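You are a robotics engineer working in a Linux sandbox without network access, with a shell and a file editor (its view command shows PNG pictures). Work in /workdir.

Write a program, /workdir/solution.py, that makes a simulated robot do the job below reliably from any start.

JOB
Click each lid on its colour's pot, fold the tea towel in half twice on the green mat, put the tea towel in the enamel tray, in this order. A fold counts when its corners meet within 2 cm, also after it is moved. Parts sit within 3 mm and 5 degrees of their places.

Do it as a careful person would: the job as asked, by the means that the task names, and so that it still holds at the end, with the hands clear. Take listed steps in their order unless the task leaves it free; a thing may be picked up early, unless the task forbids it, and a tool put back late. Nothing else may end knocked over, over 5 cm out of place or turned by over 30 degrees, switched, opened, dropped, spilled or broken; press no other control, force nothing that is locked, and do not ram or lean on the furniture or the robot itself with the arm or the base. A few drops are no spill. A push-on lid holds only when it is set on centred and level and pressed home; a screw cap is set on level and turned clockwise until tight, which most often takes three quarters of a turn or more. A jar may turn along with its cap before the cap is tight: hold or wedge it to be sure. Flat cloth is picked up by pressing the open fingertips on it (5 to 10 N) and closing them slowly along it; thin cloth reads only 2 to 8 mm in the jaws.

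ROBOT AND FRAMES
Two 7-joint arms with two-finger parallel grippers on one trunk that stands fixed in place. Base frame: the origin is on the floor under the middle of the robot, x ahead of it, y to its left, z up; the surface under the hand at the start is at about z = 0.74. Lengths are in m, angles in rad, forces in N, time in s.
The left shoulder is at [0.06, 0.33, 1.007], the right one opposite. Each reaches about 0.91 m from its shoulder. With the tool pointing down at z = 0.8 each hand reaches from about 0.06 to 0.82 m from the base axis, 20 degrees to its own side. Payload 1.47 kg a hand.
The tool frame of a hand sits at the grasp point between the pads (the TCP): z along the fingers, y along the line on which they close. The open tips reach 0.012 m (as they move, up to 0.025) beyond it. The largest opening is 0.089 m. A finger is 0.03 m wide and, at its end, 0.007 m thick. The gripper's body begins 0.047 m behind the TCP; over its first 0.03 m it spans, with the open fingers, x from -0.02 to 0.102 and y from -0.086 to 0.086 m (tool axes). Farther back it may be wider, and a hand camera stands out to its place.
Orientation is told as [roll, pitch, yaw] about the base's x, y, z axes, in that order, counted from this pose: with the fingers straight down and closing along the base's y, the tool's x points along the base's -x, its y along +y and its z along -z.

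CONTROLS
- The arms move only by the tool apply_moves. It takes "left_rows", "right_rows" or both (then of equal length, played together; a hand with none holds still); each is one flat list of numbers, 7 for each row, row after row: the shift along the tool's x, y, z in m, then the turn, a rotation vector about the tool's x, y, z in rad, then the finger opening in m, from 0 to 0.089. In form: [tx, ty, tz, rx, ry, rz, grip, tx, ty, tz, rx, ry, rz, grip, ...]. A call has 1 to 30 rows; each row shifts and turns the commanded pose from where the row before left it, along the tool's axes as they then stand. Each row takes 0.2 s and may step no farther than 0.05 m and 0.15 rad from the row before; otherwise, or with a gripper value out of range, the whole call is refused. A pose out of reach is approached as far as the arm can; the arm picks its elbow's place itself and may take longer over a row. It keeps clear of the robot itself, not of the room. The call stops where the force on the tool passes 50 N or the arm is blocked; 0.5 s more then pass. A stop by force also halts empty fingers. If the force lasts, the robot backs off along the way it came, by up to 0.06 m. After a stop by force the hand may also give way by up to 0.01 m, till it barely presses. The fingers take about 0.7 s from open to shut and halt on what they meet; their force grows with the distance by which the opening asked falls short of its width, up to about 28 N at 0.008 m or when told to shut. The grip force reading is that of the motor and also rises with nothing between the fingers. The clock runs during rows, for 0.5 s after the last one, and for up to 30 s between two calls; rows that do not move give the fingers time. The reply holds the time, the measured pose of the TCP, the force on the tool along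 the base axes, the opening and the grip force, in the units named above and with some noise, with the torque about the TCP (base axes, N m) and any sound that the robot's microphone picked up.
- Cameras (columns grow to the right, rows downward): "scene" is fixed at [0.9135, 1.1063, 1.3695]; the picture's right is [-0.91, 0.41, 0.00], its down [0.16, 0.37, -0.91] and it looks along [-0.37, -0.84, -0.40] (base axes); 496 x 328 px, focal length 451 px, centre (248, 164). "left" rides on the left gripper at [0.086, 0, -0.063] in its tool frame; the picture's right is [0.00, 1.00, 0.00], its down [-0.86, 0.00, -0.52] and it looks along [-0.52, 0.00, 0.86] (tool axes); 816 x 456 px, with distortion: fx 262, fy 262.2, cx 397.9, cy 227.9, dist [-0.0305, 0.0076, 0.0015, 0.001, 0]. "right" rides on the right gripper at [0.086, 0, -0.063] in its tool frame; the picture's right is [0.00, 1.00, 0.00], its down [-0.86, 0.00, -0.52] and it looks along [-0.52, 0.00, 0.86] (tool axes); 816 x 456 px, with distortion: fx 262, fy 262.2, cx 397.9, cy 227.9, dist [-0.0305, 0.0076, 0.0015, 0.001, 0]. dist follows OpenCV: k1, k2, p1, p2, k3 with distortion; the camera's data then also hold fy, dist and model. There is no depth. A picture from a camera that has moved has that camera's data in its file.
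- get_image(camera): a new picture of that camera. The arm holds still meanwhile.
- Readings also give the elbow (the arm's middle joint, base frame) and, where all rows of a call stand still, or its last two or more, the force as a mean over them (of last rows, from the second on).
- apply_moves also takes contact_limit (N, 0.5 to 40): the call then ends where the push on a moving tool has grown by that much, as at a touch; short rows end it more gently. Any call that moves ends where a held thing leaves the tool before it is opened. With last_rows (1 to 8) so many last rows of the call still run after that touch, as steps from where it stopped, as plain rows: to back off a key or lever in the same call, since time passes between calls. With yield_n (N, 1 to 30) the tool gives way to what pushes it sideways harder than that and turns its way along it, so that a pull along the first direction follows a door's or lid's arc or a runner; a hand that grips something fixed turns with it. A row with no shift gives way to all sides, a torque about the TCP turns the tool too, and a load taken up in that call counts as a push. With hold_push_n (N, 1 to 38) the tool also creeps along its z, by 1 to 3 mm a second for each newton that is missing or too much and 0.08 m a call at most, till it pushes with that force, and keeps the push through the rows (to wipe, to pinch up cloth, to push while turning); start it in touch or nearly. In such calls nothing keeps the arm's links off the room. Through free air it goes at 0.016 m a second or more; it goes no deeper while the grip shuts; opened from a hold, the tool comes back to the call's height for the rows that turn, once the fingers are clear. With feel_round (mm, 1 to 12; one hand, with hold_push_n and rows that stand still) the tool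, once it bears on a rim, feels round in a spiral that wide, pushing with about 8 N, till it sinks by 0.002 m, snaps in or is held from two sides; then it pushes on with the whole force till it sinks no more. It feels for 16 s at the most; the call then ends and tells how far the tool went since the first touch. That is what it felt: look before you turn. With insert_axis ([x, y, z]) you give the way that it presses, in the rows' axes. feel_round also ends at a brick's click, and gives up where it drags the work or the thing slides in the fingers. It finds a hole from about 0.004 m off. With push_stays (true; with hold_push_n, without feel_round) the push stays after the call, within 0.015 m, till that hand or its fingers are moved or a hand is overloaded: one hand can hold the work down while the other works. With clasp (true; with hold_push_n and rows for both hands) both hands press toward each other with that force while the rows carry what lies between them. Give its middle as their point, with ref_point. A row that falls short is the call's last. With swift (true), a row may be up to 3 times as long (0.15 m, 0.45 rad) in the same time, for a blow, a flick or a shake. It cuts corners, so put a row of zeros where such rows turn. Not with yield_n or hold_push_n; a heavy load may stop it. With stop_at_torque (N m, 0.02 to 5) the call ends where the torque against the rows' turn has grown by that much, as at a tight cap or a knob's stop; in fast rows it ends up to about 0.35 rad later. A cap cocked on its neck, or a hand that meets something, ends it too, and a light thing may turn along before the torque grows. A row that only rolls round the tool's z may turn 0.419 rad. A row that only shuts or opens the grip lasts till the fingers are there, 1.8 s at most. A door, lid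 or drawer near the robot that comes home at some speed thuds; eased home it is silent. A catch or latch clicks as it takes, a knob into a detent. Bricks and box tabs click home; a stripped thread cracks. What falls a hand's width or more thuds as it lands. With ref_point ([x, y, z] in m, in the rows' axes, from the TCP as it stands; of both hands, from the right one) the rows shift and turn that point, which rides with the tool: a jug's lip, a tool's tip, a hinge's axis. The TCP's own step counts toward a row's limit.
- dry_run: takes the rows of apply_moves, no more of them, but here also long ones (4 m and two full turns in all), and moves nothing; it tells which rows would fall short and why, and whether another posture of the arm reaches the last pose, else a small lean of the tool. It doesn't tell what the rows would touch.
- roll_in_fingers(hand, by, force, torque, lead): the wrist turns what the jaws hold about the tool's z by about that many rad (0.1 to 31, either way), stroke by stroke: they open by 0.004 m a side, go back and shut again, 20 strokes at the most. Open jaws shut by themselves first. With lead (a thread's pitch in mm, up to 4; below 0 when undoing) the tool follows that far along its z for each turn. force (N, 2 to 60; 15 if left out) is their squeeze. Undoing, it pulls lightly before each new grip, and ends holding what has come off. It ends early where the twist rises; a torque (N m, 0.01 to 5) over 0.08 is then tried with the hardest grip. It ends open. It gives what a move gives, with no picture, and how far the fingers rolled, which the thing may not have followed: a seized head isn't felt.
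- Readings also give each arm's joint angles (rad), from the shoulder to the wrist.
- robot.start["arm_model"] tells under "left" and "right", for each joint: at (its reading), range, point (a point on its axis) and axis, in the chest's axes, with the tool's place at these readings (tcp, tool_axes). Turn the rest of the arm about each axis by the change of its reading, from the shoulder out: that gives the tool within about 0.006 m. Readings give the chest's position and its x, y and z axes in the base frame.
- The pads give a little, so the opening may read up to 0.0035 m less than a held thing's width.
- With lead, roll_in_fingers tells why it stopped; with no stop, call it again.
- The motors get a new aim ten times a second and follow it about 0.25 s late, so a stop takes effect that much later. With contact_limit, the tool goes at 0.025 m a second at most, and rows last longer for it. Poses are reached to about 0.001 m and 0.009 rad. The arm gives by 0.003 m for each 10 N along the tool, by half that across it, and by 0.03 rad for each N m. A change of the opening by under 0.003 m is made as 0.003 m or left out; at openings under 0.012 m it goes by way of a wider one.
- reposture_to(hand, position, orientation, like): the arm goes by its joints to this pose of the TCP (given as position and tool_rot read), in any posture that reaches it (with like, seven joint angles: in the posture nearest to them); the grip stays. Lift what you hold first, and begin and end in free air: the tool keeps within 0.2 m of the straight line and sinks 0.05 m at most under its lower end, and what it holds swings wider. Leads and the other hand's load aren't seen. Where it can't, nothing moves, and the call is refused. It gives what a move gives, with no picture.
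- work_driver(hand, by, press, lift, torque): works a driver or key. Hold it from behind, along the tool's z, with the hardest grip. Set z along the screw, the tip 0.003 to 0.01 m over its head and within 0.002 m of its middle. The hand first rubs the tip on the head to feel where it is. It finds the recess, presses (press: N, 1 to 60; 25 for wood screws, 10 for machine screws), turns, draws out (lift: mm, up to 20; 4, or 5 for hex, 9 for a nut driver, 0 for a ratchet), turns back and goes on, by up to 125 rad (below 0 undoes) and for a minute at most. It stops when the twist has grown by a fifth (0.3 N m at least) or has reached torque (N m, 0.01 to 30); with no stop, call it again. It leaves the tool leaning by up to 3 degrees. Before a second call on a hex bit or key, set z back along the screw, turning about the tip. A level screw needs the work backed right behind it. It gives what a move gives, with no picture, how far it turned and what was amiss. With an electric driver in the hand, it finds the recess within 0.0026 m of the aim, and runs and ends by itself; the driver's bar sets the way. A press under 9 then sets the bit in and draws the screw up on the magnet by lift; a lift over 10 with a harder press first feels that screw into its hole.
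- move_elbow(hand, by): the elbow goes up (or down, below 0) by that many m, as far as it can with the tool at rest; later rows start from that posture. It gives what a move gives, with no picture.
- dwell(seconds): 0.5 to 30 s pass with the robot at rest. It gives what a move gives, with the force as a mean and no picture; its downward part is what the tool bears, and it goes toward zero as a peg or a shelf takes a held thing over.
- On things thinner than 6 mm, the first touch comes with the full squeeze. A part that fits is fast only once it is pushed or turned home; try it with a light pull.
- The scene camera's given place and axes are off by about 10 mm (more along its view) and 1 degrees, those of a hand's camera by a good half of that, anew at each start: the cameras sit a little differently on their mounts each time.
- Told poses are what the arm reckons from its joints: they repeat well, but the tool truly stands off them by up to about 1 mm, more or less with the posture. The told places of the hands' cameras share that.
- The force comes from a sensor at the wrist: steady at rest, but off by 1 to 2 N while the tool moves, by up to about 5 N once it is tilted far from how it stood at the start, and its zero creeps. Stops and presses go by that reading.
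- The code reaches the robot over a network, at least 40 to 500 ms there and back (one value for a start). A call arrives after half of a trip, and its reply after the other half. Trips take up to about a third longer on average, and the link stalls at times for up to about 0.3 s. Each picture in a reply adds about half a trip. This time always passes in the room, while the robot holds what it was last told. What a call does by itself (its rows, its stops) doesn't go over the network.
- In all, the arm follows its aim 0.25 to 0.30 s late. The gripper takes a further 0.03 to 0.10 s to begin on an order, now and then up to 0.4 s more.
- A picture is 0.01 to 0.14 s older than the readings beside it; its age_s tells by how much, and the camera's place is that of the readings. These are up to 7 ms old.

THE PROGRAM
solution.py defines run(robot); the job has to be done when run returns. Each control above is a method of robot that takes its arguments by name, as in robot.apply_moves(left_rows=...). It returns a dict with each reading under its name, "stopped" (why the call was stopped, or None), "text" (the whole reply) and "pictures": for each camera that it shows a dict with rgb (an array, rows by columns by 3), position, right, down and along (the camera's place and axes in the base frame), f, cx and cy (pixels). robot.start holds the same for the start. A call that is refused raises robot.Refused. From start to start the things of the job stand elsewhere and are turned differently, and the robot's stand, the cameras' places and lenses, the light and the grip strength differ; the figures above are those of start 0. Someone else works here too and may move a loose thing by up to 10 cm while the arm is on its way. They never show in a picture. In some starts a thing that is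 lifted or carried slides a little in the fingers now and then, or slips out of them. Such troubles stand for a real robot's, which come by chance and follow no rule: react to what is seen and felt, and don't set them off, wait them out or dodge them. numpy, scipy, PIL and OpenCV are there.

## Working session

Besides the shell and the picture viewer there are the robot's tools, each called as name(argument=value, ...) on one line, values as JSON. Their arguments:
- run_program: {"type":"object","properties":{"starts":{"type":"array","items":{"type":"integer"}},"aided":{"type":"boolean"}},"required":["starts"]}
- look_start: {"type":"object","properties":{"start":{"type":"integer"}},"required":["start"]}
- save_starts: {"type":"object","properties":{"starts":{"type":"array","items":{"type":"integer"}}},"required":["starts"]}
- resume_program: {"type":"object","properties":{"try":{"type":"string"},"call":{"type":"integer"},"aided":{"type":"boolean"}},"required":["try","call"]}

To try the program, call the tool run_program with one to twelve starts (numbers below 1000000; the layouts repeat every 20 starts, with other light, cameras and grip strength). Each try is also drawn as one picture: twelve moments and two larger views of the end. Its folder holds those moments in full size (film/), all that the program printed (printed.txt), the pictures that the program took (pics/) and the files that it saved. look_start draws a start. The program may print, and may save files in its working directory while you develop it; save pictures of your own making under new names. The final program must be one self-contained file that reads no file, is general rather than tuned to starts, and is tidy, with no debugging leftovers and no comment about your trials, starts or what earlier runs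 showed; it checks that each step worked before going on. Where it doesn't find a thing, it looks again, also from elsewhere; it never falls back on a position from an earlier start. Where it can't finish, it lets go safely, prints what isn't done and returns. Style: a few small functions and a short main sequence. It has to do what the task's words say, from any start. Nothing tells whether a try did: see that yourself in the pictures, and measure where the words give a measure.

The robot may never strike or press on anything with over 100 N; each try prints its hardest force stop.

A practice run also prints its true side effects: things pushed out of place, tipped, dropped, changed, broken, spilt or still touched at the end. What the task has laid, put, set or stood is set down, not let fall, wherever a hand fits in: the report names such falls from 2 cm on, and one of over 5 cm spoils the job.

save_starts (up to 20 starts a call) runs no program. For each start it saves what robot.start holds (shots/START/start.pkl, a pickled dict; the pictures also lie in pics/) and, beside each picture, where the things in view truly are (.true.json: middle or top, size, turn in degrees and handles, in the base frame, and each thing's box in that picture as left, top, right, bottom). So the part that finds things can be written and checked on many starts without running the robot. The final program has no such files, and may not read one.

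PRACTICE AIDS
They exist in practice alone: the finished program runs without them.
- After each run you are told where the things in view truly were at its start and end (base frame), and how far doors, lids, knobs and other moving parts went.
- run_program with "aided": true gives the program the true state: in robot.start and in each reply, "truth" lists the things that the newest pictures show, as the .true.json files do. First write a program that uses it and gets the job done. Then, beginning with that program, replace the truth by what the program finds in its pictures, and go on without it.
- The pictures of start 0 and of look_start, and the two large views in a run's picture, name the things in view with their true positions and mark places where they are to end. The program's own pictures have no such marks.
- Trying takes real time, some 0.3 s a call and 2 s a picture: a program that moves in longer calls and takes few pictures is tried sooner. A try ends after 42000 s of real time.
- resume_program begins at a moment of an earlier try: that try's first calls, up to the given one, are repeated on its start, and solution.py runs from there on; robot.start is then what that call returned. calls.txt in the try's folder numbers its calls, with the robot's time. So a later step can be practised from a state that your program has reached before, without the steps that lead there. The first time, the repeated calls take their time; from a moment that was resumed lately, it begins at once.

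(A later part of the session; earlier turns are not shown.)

```bash
cd /workdir && cat dev/rounds.py | head -50; cat dev/v.py; ls runs; sed -n 1,200p dev/e7.py | head -120
```

```text
import sys,glob,pickle,re; sys.path.insert(0,'dev')
from t_tow2 import *
ims=[]; N=int(sys.argv[1])
for d in sys.argv[3:]:
    L=open(d+'/log.txt').read(); x=np.array(re.search(r'\nmat \[([^\]]*)\]',L).group(1).split(),float)
    row=[]
    for f in sorted(glob.glob(d+'/shot*t.pkl'))[9:]:
        h=f.split('_')[-1][:-4]
        r=pickle.load(open(f,'rb')); v=View(r['pictures'][h],x[6:12] if h=='right' else x[:6])
        if abs(v.R[0,2]+0.2)<0.03 and abs(v.R[1,2])<0.03:
            T=[t for t in r.get('truth',[]) if t['name']=='tea towel']
            row.append(draw(v,x[12:14],T[0] if T else None,f[9:-10])[90:])
            cv2.putText(row[-1],f[9:-4],(4,18),0,0.7,(0,0,255),2,cv2.LINE_AA)
    ims+=row+[np.zeros_like(row[0])]*(-len(row)%N)
sheet(ims,N,float(sys.argv[2]))
import sys, pickle, cv2, numpy as np
def load(f):
    if f.endswith('.pkl'):
        r=pickle.load(open(f,'rb')); return np.ascontiguousarray(list(r['pictures'].values())[0]['rgb'][:,:,::-1])
    return cv2.imread(f)
def sheet(ims,cols=2,sc=1.0,labels=None,out='/workdir/dev/v.png'):
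    h=max(i.shape[0] for i in ims); w=max(i.shape[1] for i in ims); o=[]
    for k,i in enumerate(ims):
        c=np.zeros((h,w,3),np.uint8); c[:i.shape[0],:i.shape[1]]=i
        c=cv2.resize(c,None,fx=sc,fy=sc,interpolation=cv2.INTER_AREA if sc<1 else cv2.INTER_CUBIC)
        if labels: cv2.putText(c,labels[k],(4,14),0,0.45,(0,0,255),1,cv2.LINE_AA)
        o.append(c)
    while len(o)%cols: o.append(np.zeros_like(o[0]))
    cv2.imwrite(out,np.vstack([np.hstack(o[i:i+cols]) for i in range(0,len(o),cols)]))
if __name__=='__main__':
    fs=sys.argv[3:]
    sheet([load(f) for f in fs],int(sys.argv[1]),float(sys.argv[2]),[f.replace('runs/','').replace('.pkl','').replace('.png','') for f in fs])
002_start0
003_start1
003_start12
003_start14
003_start17
003_start18
003_start4
003_start6
003_start9
004_start0
004_start14
004_start16
004_start3
004_start4
004_start5
005_start0
005_start13
005_start14
005_start17
006_start0
006_start1
006_start14
006_start17
006_start3
006_start9
007_start0
007_start1
007_start14
007_start17
007_start3
007_start9
008_start0
009_start0
010_start0
011_start0
012_start0
013_start0
014_start0
015_start0
016_start0
016_start1
016_start14
016_start17
016_start7
016_start9
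def run(robot):
    b = Bot(robot); b.fix = {'left': CAL[:6], 'right': CAL[6:12]}; b.mat = CAL[12:14]
    yl = b.mat[1] + 0.32
    c, stripes = towel_outline(snap(b, 'right'), b.mat)
    u, L, W = long_axis(c); ends, w, even = midline(c, np.array([u[1], -u[0]]))
    p = (ends[0] + ends[1]) / 2; y0 = yaw_for('right', ang(u), p)
    pinch(b, {'right': (p, y0)}, 0.08, 8, n=12, z0=0.772)
    snap(b, 'right')
    y0 += PI / 2 - ang(u); ye = yl - 0.13
    b.go(right=[at('right', [*p, 0.85], y0), at('right', [p[0], ye - 0.27, 1.0], y0)], left=[b.pose('left'), P([p[0], ye + 0.1, 0.95], 1.5 * PI, (0, -0.6))])
    b.pic('scene'); snap(b, 'left')
    b.go(left=[at('left', [b.mat[0] - 0.1, b.mat[1] + 0.55, 1.02], PI)], swift=True)
    b.go(right=[at('right', [p[0], ye - dy, z], y0) for dy, z in [(0.27, 0.97), (0.04, 0.8), (0, 0.774)]])
    snap(b, 'right')
    let_go(b, ['right'])
    c, stripes = look(b)
    u, L, W = long_axis(c); ends, w, even = midline(c, u)
    log('CARRY', 'area %.4f L %.3f W %.3f w %.3f even %.2f' % (area(c), L, W, w, even), ends)
    b.go(right=[over('right', b.mat + [-0.05, -0.1], 0.3, -1.5 * PI, 0.1)], swift=True); snap(b, 'right')
    p, a, o = ends[1] - 0.03 * u, ang(u), 0.08
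    y0 = yaw_for('left', a, p, 1.25 * PI)
    pinch(b, {'left': (p, y0)}, o, 8, n=12, z0=0.78)
    snap(b, 'left')
    y0 += PI / 2 - ang(u); t = b.mat + [0.05, 0.49]
    b.go(left=[at('left', [*p, 0.85], y0), at('left', [p[0], p[1] - 0.08, 1.04], y0)])
    snap(b, 'right')
    b.go(left=[at('left', [t[0], t[1] - 0.1, 1.04], y0)] + [at('left', [t[0], t[1] + dy, z], y0) for dy, z in [(-0.11, 0.98), (0.07, 0.82), (0.1, 0.787)]])
    let_go(b, ['left'])
    b.go(left=[at('left', [t[0], t[1] + 0.1, 0.9], y0), over('left', t - [0.03, 0], 0.3, PI)], swift=True, grip=0.089); snap(b, 'left')
```

```bash
cd /workdir && python3 dev/rounds.py 7 0.6 runs/007_start0 runs/007_start1 runs/007_start3 runs/007_start9 runs/007_start14 runs/007_start17; grep -n "def lay" -A32 dev/lib2.py | head -90; cat dev/e6.py | head -90
```

```text
56:def lay(b, depth, xb, extra, slack):
57-    p = {h: b.pose(h) for h in SIDE}
58-    span = (p['left'] - p['right'])[:2]; turn = PI / 2 - ang(span); span = np.linalg.norm(span)
59-    yaw = {h: p[h][3] + turn for h in SIDE}
60-    yleft = b.mat[1] + 0.32 - (0.11 if span < 0.44 else 0.08)
61-    y = {'left': yleft, 'right': yleft - span + 0.012}
62-    far = min(xb + depth + extra, 0.06 + np.sqrt(0.85 ** 2 - (0.33 - yleft) ** 2))
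63-    top = 0.765 + depth
64-    in_ = unit(p['left'][:2] - p['right'][:2]) * 0.006
65-    b.go(**{h: [at(h, [*(p[h][:2] - SIDE[h] * in_), 0.84], p[h][3]), at(h, [far - 0.08, y[h], top + 0.05], yaw[h])] for h in SIDE})
66-    if not holding(b, SIDE): log('LOST'); return 0
67-    p0 = b.pose('right')
68-    b.go(right=[p0 - [0, 0.1, 0, 0, 0, 0]], step=0.005, opts=dict(contact_limit=2.0))
69-    if not holding(b, SIDE): log('LOST'); return 0
70-    y['right'] += b.pose('right')[1] - p0[1] + slack; log('span', span, y['left'] - y['right'])
71-    b.pic('scene'); snap(b, 'right')
72-    if y['left'] - y['right'] > 0.44 + slack and depth > 0.27: top -= 0.06
73-    way = [(far, top + 0.03), (far - 0.01, top), (xb + 0.04, 0.795), (xb, 0.774)]
74-    b.go(**{h: [at(h, [x, y[h], z], yaw[h]) for x, z in way] for h in SIDE})
75-    return y['left'] - y['right'] + slack if holding(b, SIDE) else 0
76-def put_down(b):
77-    hs = [h for h in SIDE if b.grip[h] == 0]
78-    for h in hs:
79-        if holding(b, [h]): b.go(**{h: [at(h, [*(b.mat + [-0.12, 0.15 * SIDE[h]]), 0.79], b.pose(h)[3])]})
80-    if hs: let_go(b, hs)
81-def far_from(b, T, h):
82-    other = b.pose('left' if h == 'right' else 'right')[:2]
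83-    return [(t, np.linalg.norm(t[0] - other)) for t in T if np.linalg.norm(t[0] - other) > 0.3 and reach(h, t[0] + b.depth * t[1]) < 0.72]
84-def spread(b, c, stripes, xb):
85-    m = c.mean(0)
86-    tip = max([t for t in tips(c, stripes) if reach('right', t[0]) < 0.72], key=lambda t: t[2] + np.linalg.norm(t[0] - m))
87-    log('TIP', tip)
88-    if not take(b, 'right', tip) or not drag_out(b, tip[1]): return
VARS = {0.3995: 0, 0.3966: 1, 0.4352: 2, 0.4528: 3, 0.3976: 4, 0.2901: 5}
def snap(b, h):
    v = View(b.pic(h), b.fix[h]) if hasattr(b, 'fix') else View(b.pic(h))
    T = things(b.truth or [], 'tea towel')
    if T:
        C = np.array(T[0]['own_corners']); log('  dist', [(i, j, int(1e3 * np.linalg.norm(C[i] - C[j]))) for i in range(4) for j in range(i)])
    return v
def over(h, xy, height, yaw, tip=0.35):
    """Pose that puts the hand's camera that high above xy."""
    side = -np.array([np.cos(yaw), np.sin(yaw)])
    return P(np.r_[xy, TABLE + height] - frame(yaw, side * tip) @ [0.086, 0, -0.063], yaw, side * tip)
def survey(b, robot):
    V = [(h, View(robot.start['pictures'][h])) for h in SIDE]
    b.go(left=[P([0.4, 0.33, 1.1], PI, (0.2, 0))], right=[P([0.45, -0.22, 1.15], -PI, (0.35, 0))], swift=True)
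    V += [(h, snap(b, h)) for h in SIDE]
    mat = calibrate(V)[0][12:14]; log('coarse', mat)
    rack = mat + [-0.13, 0.49]
    b.go(left=[at('left', [rack[0] - 0.05, rack[1] - 0.1, 0.95], PI / 2)], right=[over('right', mat + [-0.1, -0.05], 0.47, -PI / 2)], swift=True)
    V += [(h, snap(b, h)) for h in SIDE]
    b.go(left=[at('left', [rack[0] - 0.05, rack[1], 0.95], PI)], right=[over('right', mat + [-0.1, -0.1], 0.4, -1.5 * PI)], swift=True)
    V += [(h, snap(b, h)) for h in SIDE]
    b.go(left=[at('left', [rack[0] - 0.05, rack[1] + 0.08, 0.95], 1.5 * PI)], right=[at('right', [0.35, -0.6, 1.1], -PI)], swift=True)
    V += [('left', snap(b, 'left'))]
    b.go(left=[over('left', mat + [-0.05, 0.25], 0.42, 1.5 * PI, 0.1)], swift=True)
    V += [('left', snap(b, 'left'))]
    b.go(left=[over('left', mat + [-0.03, 0.2], 0.45, PI)], swift=True)
    V += [('left', snap(b, 'left'))]
    x, r = calibrate(V)
    b.fix = {'left': x[:6], 'right': x[6:12]}; b.mat = x[12:14]; log('mat', x.round(4))
def look(b, hand='right'):
    free = [h for h in SIDE if b.grip[h] > 0]
    to = {'left': at('left', [b.mat[0] - 0.1, b.mat[1] + 0.5, 1.02], PI), 'right': over('right', b.mat + [-0.05, 0], 0.47, -PI)}
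    if hand == 'left': to['left'] = over('left', b.mat + [-0.08, 0.17], 0.4, PI)
    b.go(**{h: [b.pose(h) + [0, 0, max(0, 0.9 - b.pose(h)[2]), 0, 0, 0], to[h]] for h in free}, swift=True, grip=0.089)
    return towel_outline(snap(b, hand), b.mat)
def reach(h, xy): return np.linalg.norm(xy - shoulder(h))
def holding(b, hs):
    return all(b.grip[h] == 0 and b.last[h + '_finger_gap'] > 0.0006 for h in hs)
def let_go(b, hs, back=(0, 0)):
    b.fingers([0.015, 0.03], hs)
    b.go(**{h: [b.pose(h) + [*back, 0.04, 0, 0, 0]] for h in hs}, step=0.02)
def take(b, h, tip, prefer=None):
    p = tip[0] + b.depth * tip[1]
    pinch(b, {h: (p, yaw_for(h, ang(tip[1]), p, prefer))}, 2 * b.depth, z0=0.776)
    if holding(b, [h]): return True
    log('MISSED', h); let_go(b, [h]); return False
def drag_out(b, d):
    xe, yl = max(b.mat[0] - 0.14, 0.36), b.mat[1] + 0.32
    p = b.pose('right'); y0 = p[3]
    yr = min([y0 + PI / 2 - ang(d) + k * 2 * PI for k in (-1, 0, 1)], key=lambda y: abs(y + PI))
    if not -5.4 < yr < -0.9: yr = -PI
    b.go(right=[at('right', [*(p[:2] + b.mat) / 2, 1.05], y0), at('right', [xe + 0.08, yl - 0.09, 1.31], yr)])
    if not holding(b, ['right']): return False
    b.go(right=[at('right', [xe + 0.08, yl - 0.09, 1.27], yr), at('right', [xe, yl - 0.62, 0.81], yr), at('right', [xe, yl - 0.66, 0.8], yr)])
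    return holding(b, ['right'])
def lay(b, depth, xb, extra, slack):
    p = {h: b.pose(h) for h in SIDE}
    span = (p['left'] - p['right'])[:2]; turn = PI / 2 - ang(span); span = np.linalg.norm(span)
    yaw = {h: p[h][3] + turn for h in SIDE}
    yleft = b.mat[1] + 0.32 - (0.11 if span < 0.44 else 0.08)
    y = {'left': yleft, 'right': yleft - span + 0.012}
    far = min(xb + depth + extra, 0.06 + np.sqrt(0.85 ** 2 - (0.33 - yleft) ** 2))
    top = 0.765 + depth
    in_ = unit(p['left'][:2] - p['right'][:2]) * 0.006
    b.go(**{h: [at(h, [*(p[h][:2] - SIDE[h] * in_), 0.84], p[h][3]), at(h, [far - 0.08, y[h], top + 0.05], yaw[h])] for h in SIDE})
    if not holding(b, SIDE): log('LOST'); return 0
    p0 = b.pose('right')
    b.go(right=[p0 - [0, 0.1, 0, 0, 0, 0]], step=0.005, opts=dict(contact_limit=2.0))
    if not holding(b, SIDE): log('LOST'); return 0
    y['right'] += b.pose('right')[1] - p0[1] + slack; log('span', span, y['left'] - y['right'])
    b.pic('scene'); snap(b, 'right')
    if y['left'] - y['right'] > 0.44 + slack and depth > 0.27: top -= 0.06
    way = [(far, top + 0.03), (far - 0.01, top), (xb + 0.04, 0.795), (xb, 0.774)]
    b.go(**{h: [at(h, [x, y[h], z], yaw[h]) for x, z in way] for h in SIDE})
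    return y['left'] - y['right'] + slack if holding(b, SIDE) else 0
def put_down(b):
    hs = [h for h in SIDE if b.grip[h] == 0]
    for h in hs:
        if holding(b, [h]): b.go(**{h: [at(h, [*(b.mat + [-0.12, 0.15 * SIDE[h]]), 0.79], b.pose(h)[3])]})
    if hs: let_go(b, hs)
def far_from(b, T, h):
    other = b.pose('left' if h == 'right' else 'right')[:2]
    return [(t, np.linalg.norm(t[0] - other)) for t in T if np.linalg.norm(t[0] - other) > 0.3 and reach(h, t[0] + b.depth * t[1]) < 0.72]
def spread(b, c, stripes, xb):
    m = c.mean(0)
    tip = max([t for t in tips(c, stripes) if reach('right', t[0]) < 0.72], key=lambda t: t[2] + np.linalg.norm(t[0] - m))
    log('TIP', tip)
    if not take(b, 'right', tip) or not drag_out(b, tip[1]): return
    for _ in range(2):
        T = far_from(b, tips(*look(b, 'left')), 'left'); log('TAILS', [(t[0].round(3).tolist(), round(t[2], 2), round(d, 3)) for t, d in T])
```

View /workdir/dev/v.png

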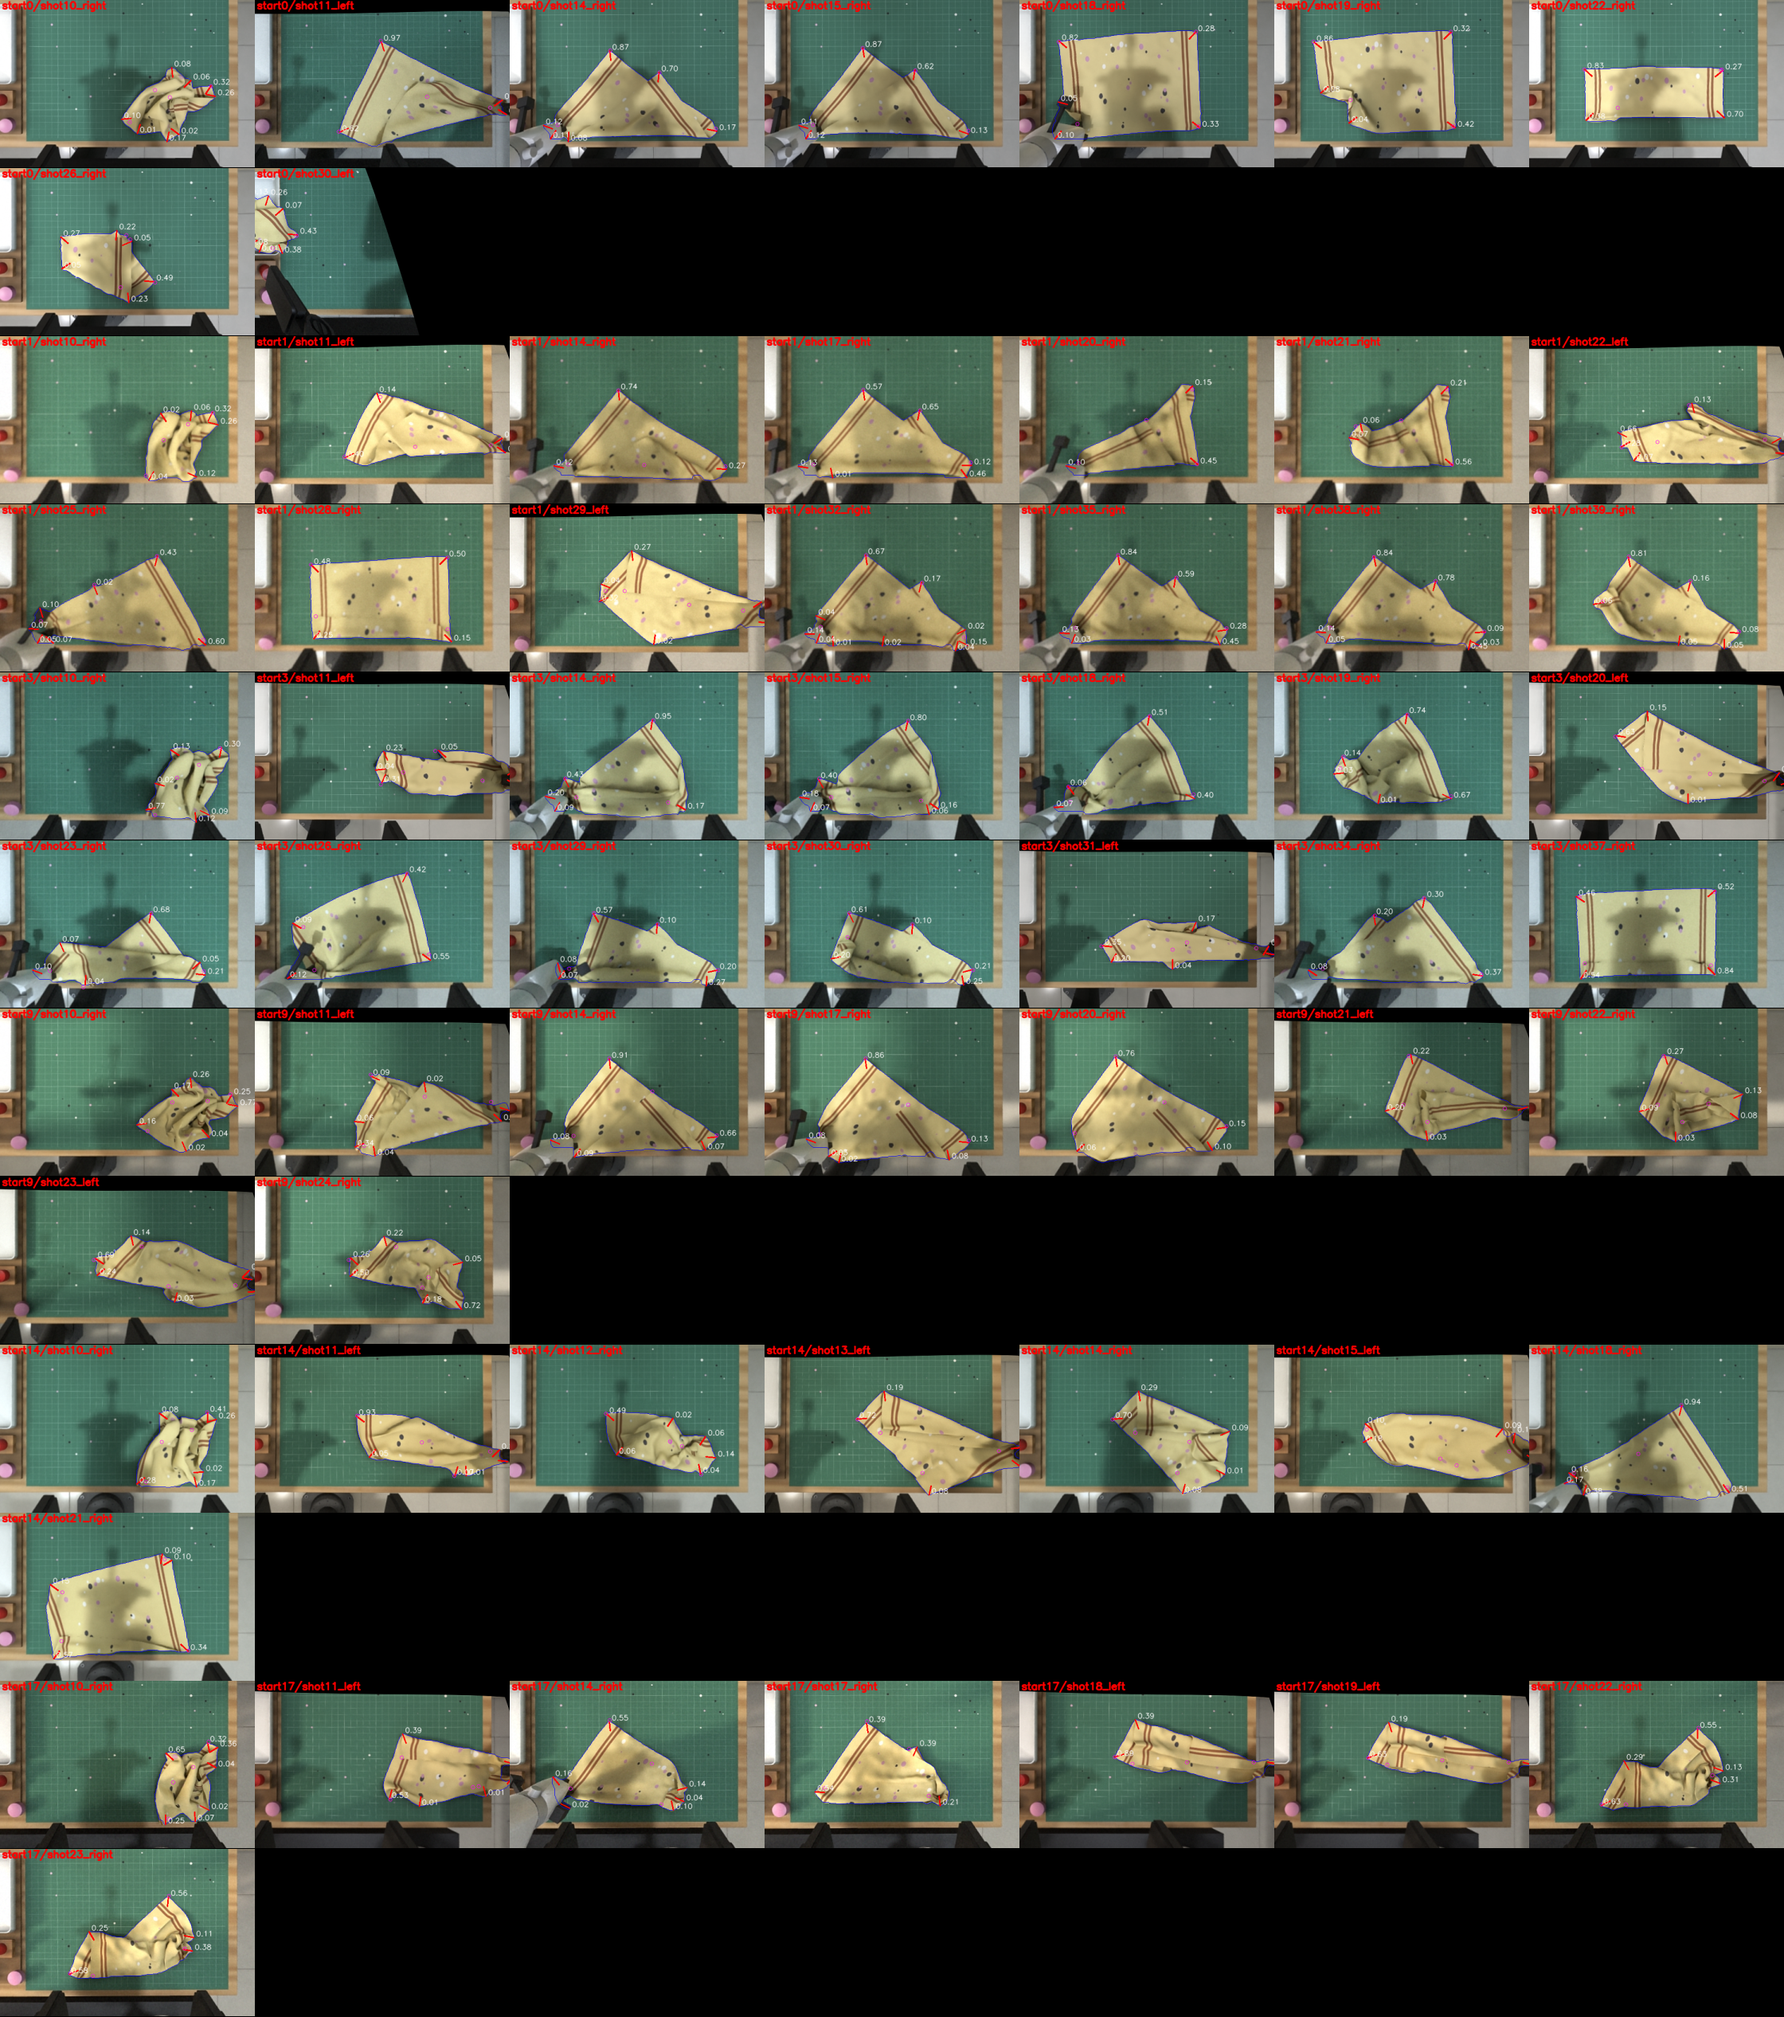

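```bash
cd /workdir && ls runs/016_start14/film runs/007_start3/pics | head -60; python3 dev/v.py 4 0.9 runs/007_start0/shot16_scene.pkl runs/007_start1/shot26_scene.pkl runs/007_start3/shot35_scene.pkl runs/007_start14/shot19_scene.pkl runs/007_start0/shot12_scene.pkl runs/007_start0/shot20_scene.pkl runs/007_start3/shot24_scene.pkl runs/007_start1/shot23_scene.pkl
```

```text
runs/007_start3/pics:
000_left.json
000_left.png
000_right.json
000_right.png
000_scene.json
000_scene.png
002_left.json
002_left.png
003_right.json
003_right.png
006_left.json
006_left.png
007_right.json
007_right.png
009_left.json
009_left.png
010_right.json
010_right.png
013_left.json
013_left.png
015_left.json
015_left.png
018_left.json
018_left.png
020_right.json
020_right.png
030_left.json
030_left.png
038_scene.json
038_scene.png
039_right.json
039_right.png
045_right.json
045_right.png
054_right.json
054_right.png
063_scene.json
063_scene.png
064_right.json
064_right.png
070_right.json
070_right.png
076_right.json
076_right.png
086_left.json
086_left.png
093_scene.json
093_scene.png
094_right.json
094_right.png
100_right.json
100_right.png
107_scene.json
107_scene.png
108_right.json
108_right.png
114_right.json
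114_right.png
121_scene.json
```

View /workdir/dev/v.png

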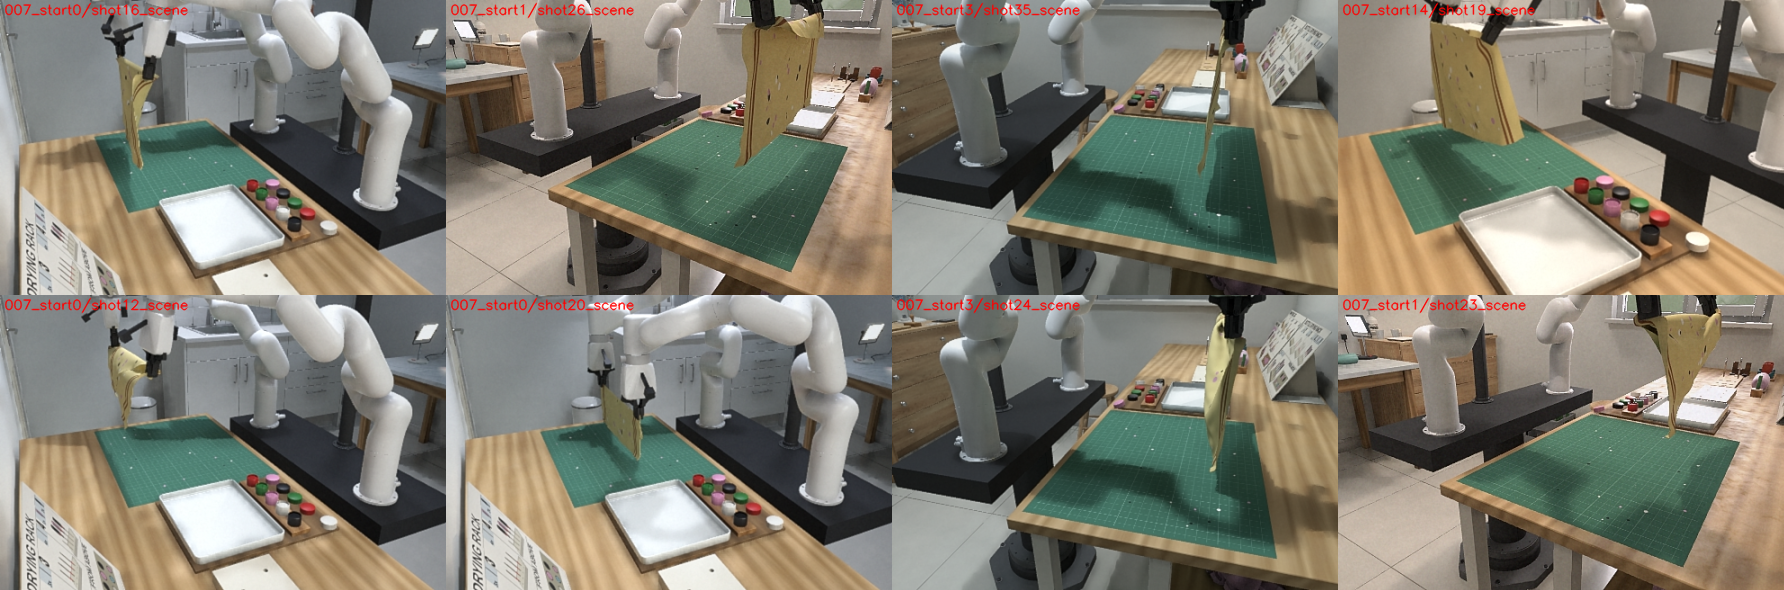

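```bash
cd /workdir && grep -E "^  #(32|69|28) " runs/016_start0/log.txt; grep -E "^  #(66) " runs/016_start7/log.txt;  grep -E "^  #(39) " runs/016_start14/log.txt; grep -E "^  #(11[4-9]) " runs/016_start9/log.txt | cut -c1-420; head -c 1500 runs/016_start0/calls.txt; cat dev/kin.py | head -60
```

```text
  #28 t=51.0 real 16 r [0.3999, -0.4155, 1.1093] [-0.0, -0.0, -2.59] F[-0.1, 1.4, -0.4] gap 0.0024 27.6 {'contact_limit': 2} stopped in row 5 (right hand): the force on the tool changed by as much as was asked; the commanded pose now lies on the row's line, as far along as the tool got
  #32 t=60.5 real 7 l [0.6857, -0.0149, 0.8752] [-0.0, 0.0, 2.44] F[-0.1, 0.1, 0.1] gap 0.0888 0.1 r [0.6873, -0.4039, 0.8999] [0.0, -0.0, -2.59] F[0.4, -0.3, 0.0] gap 0.0888 0.1   left hand out of reach, approached as far as the arm can: row 1 (row 1: the arm is stretched; short by 0.025 m and 0.0 rad)
  #69 t=149.3 real 14 l [0.6836, -0.0382, 0.7997] [0.0, 0.0, -2.91] F[0.2, 0.0, 0.3] gap 0.0276 0.1 r [0.6882, -0.3821, 0.8043] [0.0, 0.0, 2.46] F[-0.1, -0.4, -0.5] gap 0.0276 0.0   left hand out of reach, approached as far as the arm can: row 3 (row 3: the arm is stretched; short by 0.006 m and 0.0 rad)
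  #66 t=143.6 real 39 l [0.6587, 0.0911, 0.7654] [0.0, 0.0, -2.32] F[0.3, 0.4, 1.3] gap 0.0221 0.2 r [0.7081, -0.3248, 0.7689] [0.0, 0.0, -2.25] F[-0.3, 0.0, 1.9] gap 0.0224 0.1 {'hold_push_n': 7} stopped in row 7 (left hand): the held thing left the tool; the commanded pose is now the measured one
  #39 t=91.4 real 66 l [0.7989, 0.0451, 0.7717] [0.23, 0.35, -2.91] F[-0.3, 0.2, 0.1] gap 0.0000 21.7 r [0.8054, -0.3629, 0.775] [-0.12, 0.1, 2.18] F[0.4, 0.1, 0.9] gap 0.0016 27.4  stopped in row 17 (left hand): the held thing left the tool; the commanded pose is now the measured one
  #114 t=272.8 real 12 l [0.4012, -0.1359, 1.1061] [-0.01, -0.01, -2.8] F[-0.3, 0.1, 0.0] gap 0.0275 0.1  
  #115 t=274.1 real 11 l [0.4009, -0.1367, 1.1366] [-0.01, -0.01, -2.8] F[0.0, 0.5, -0.2] gap 0.0275 0.1  
  #116 t=277.4 real 35 r [0.4794, -0.4393, 0.7853] [-0.0, 0.0, -2.87] F[0.4, 0.1, 1.1] gap 0.0024 27.8  
  #117 t=279.0 real 15 r [0.4793, -0.4389, 0.7844] [-0.0, 0.0, -2.87] F[0.0, 0.0, 0.1] gap 0.0285 0.1  
  #118 t=280.3 real 11 r [0.4787, -0.4388, 0.814] [-0.0, 0.0, -2.87] F[0.4, -0.1, 0.0] gap 0.0285 0.1  
  #119 t=282.1 real 6 l [0.5, 0.182, 1.0216] [-0.0, 0.0, 3.14] F[-0.1, 0.7, 0.1] gap 0.0888 0.0 r [0.4902, -0.3196, 1.1527] [0.0, 0.35, 3.14] F[0.7, 0.6, -0.4] gap 0.0888 0.1  
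1 2.5 s apply_moves
2 2.8 s get_image
3 3.1 s get_image
4 5.3 s apply_moves
5 5.5 s get_image
6 5.9 s get_image
7 8.7 s apply_moves
8 8.9 s get_image
9 9.3 s get_image
10 11.4 s apply_moves
11 11.7 s get_image
12 12.0 s get_image
13 14.8 s apply_moves
14 15.1 s get_image
15 16.9 s apply_moves
16 18.3 s apply_moves
17 22.0 s apply_moves
18 26.1 s apply_moves
19 30.9 s apply_moves
20 33.2 s apply_moves
21 34.5 s apply_moves
22 37.1 s apply_moves
23 37.3 s get_image
24 40.0 s apply_moves
25 42.2 s apply_moves
26 46.7 s apply_moves
27 49.3 s apply_moves
28 51.0 s apply_moves
29 55.0 s apply_moves
30 57.3 s apply_moves
31 58.7 s apply_moves
32 60.5 s apply_moves
33 60.7 s get_image
34 63.9 s apply_moves
35 66.0 s apply_moves
36 71.6 s apply_moves
37 74.3 s apply_moves
38 77.0 s apply_moves
39 81.1 s apply_moves
40 82.6 s apply_moves
41 84.1 s apply_moves
42 86.2 s apply_moves
43 86.5 s get_image
44 89.0 s apply_moves
45 91.1 s apply_moves
46 99.7 s apply_moves
47 102.2 s apply_moves
48 103.5 s apply_moves
49 105.6 s apply_moves
50 106.9 s apply_moves
51 108.7 s apply_moves
52 109.0 s get_image
53 111.0 s apply_moves
54 112.6 s apply_moves
55 116.1 s apply_moves
56 118.6 s apply_moves
57 120.0 s apply_moves
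58 121.9 s apply_moves
59 123.3 s apply_moves
60 126.0 s apply_moves
61 126.2 s get_image
62 128.4 s apply_moves
63 129.9 s apply_moves
64 138.2 s apply_moves
65 141.2 s apply_moves
66 142.6 s apply_moves
67 146.4 s apply_moves
68 148.0 s apply_moves
69 149.3 s apply_moves
70 15import numpy as np, pickle
from scipy.spatial.transform import Rotation as Rot
DOWN = np.diag([-1.0, 1.0, -1.0])
M = pickle.load(open('/workdir/shots/0/start.pkl','rb'))['arm_model']
CH = np.array([0,0,1.007])
def rod(a,t):
    K=np.array([[0,-a[2],a[1]],[a[2],0,-a[0]],[-a[1],a[0],0]])
    return np.eye(3)+np.sin(t)*K+(1-np.cos(t))*K@K
def fk(h,q):
    m=M[h]; R=np.eye(3); t=np.zeros(3); P=[];A=[]
    for p,a,q0,qi in zip(m['point'],m['axis'],m['at'],q):
        p=np.array(p);a=np.array(a)/np.linalg.norm(a)
        P.append(R@p+t+CH);A.append(R@a)
        r=rod(a,qi-q0); t=t+R@(p-r@p); R=R@r
    return R@np.array(m['tcp'])+t+CH, R@np.array(m['tool_axes']).T, np.array(P), np.array(A)
def ik(h,p,R,q=None,it=150):
    m=M[h]; lo,hi=np.array(m['range']).T
    s=1 if h=='right' else -1
    if q is None:
        az=np.arctan2(p[1]+0.33*s,p[0]-0.06)
        q=np.array([s*az,0.3,0,1.6,0,1.3,0.])
    q=np.array(q,float)
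    for i in range(it):
        t,T,P,A=fk(h,q)
        e=np.r_[p-t,0.3*Rot.from_matrix(R@T.T).as_rotvec()]
        J=np.vstack([np.cross(A,t-P).T,0.3*A.T])
        Ji=J.T@np.linalg.inv(J@J.T+1e-4*np.eye(6))
        dq=Ji@e
        if i<it-20:
            n=np.zeros(7); n[2]=-0.1*q[2]; dq+=(np.eye(7)-Ji@J)@n
        dq*=min(1,0.3/np.abs(dq).max())
        q=np.clip(q+dq,lo,hi)
    return q,np.linalg.norm(e)
def rot(yaw=0,pitch=0,roll=0):
    return Rot.from_euler('xyz',[roll,pitch,yaw]).as_matrix()@DOWN
if __name__=='__main__':
    np.set_printoptions(precision=3,suppress=True)
    for h in ('left','right'):
        t,T,P,A=fk(h,np.zeros(7)); print(h,t,T,P,A,sep='\n')
    for r in (0.2,0.25,0.3,0.5,0.65,0.7,0.72,0.75,0.78,0.8,0.85):
      for tilt in (0,0.2,0.4,0.6):
        q,e=ik('right',np.array([0.06+r,-0.33,0.76]),rot(np.pi,tilt))
        print(r,tilt,q,round(e,4))
```

```bash
cd /workdir && python3 dev/v.py 3 0.75 runs/016_start0/shot011_right.pkl runs/016_start0/shot015_right.pkl runs/016_start0/shot019_right.pkl runs/016_start1/shot014_right.pkl runs/016_start17/shot011_right.pkl runs/016_start17/shot013_right.pkl runs/016_start14/shot018_right.pkl runs/016_start14/shot020_right.pkl runs/016_start9/shot012_right.pkl
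```

```text
(no output)
```

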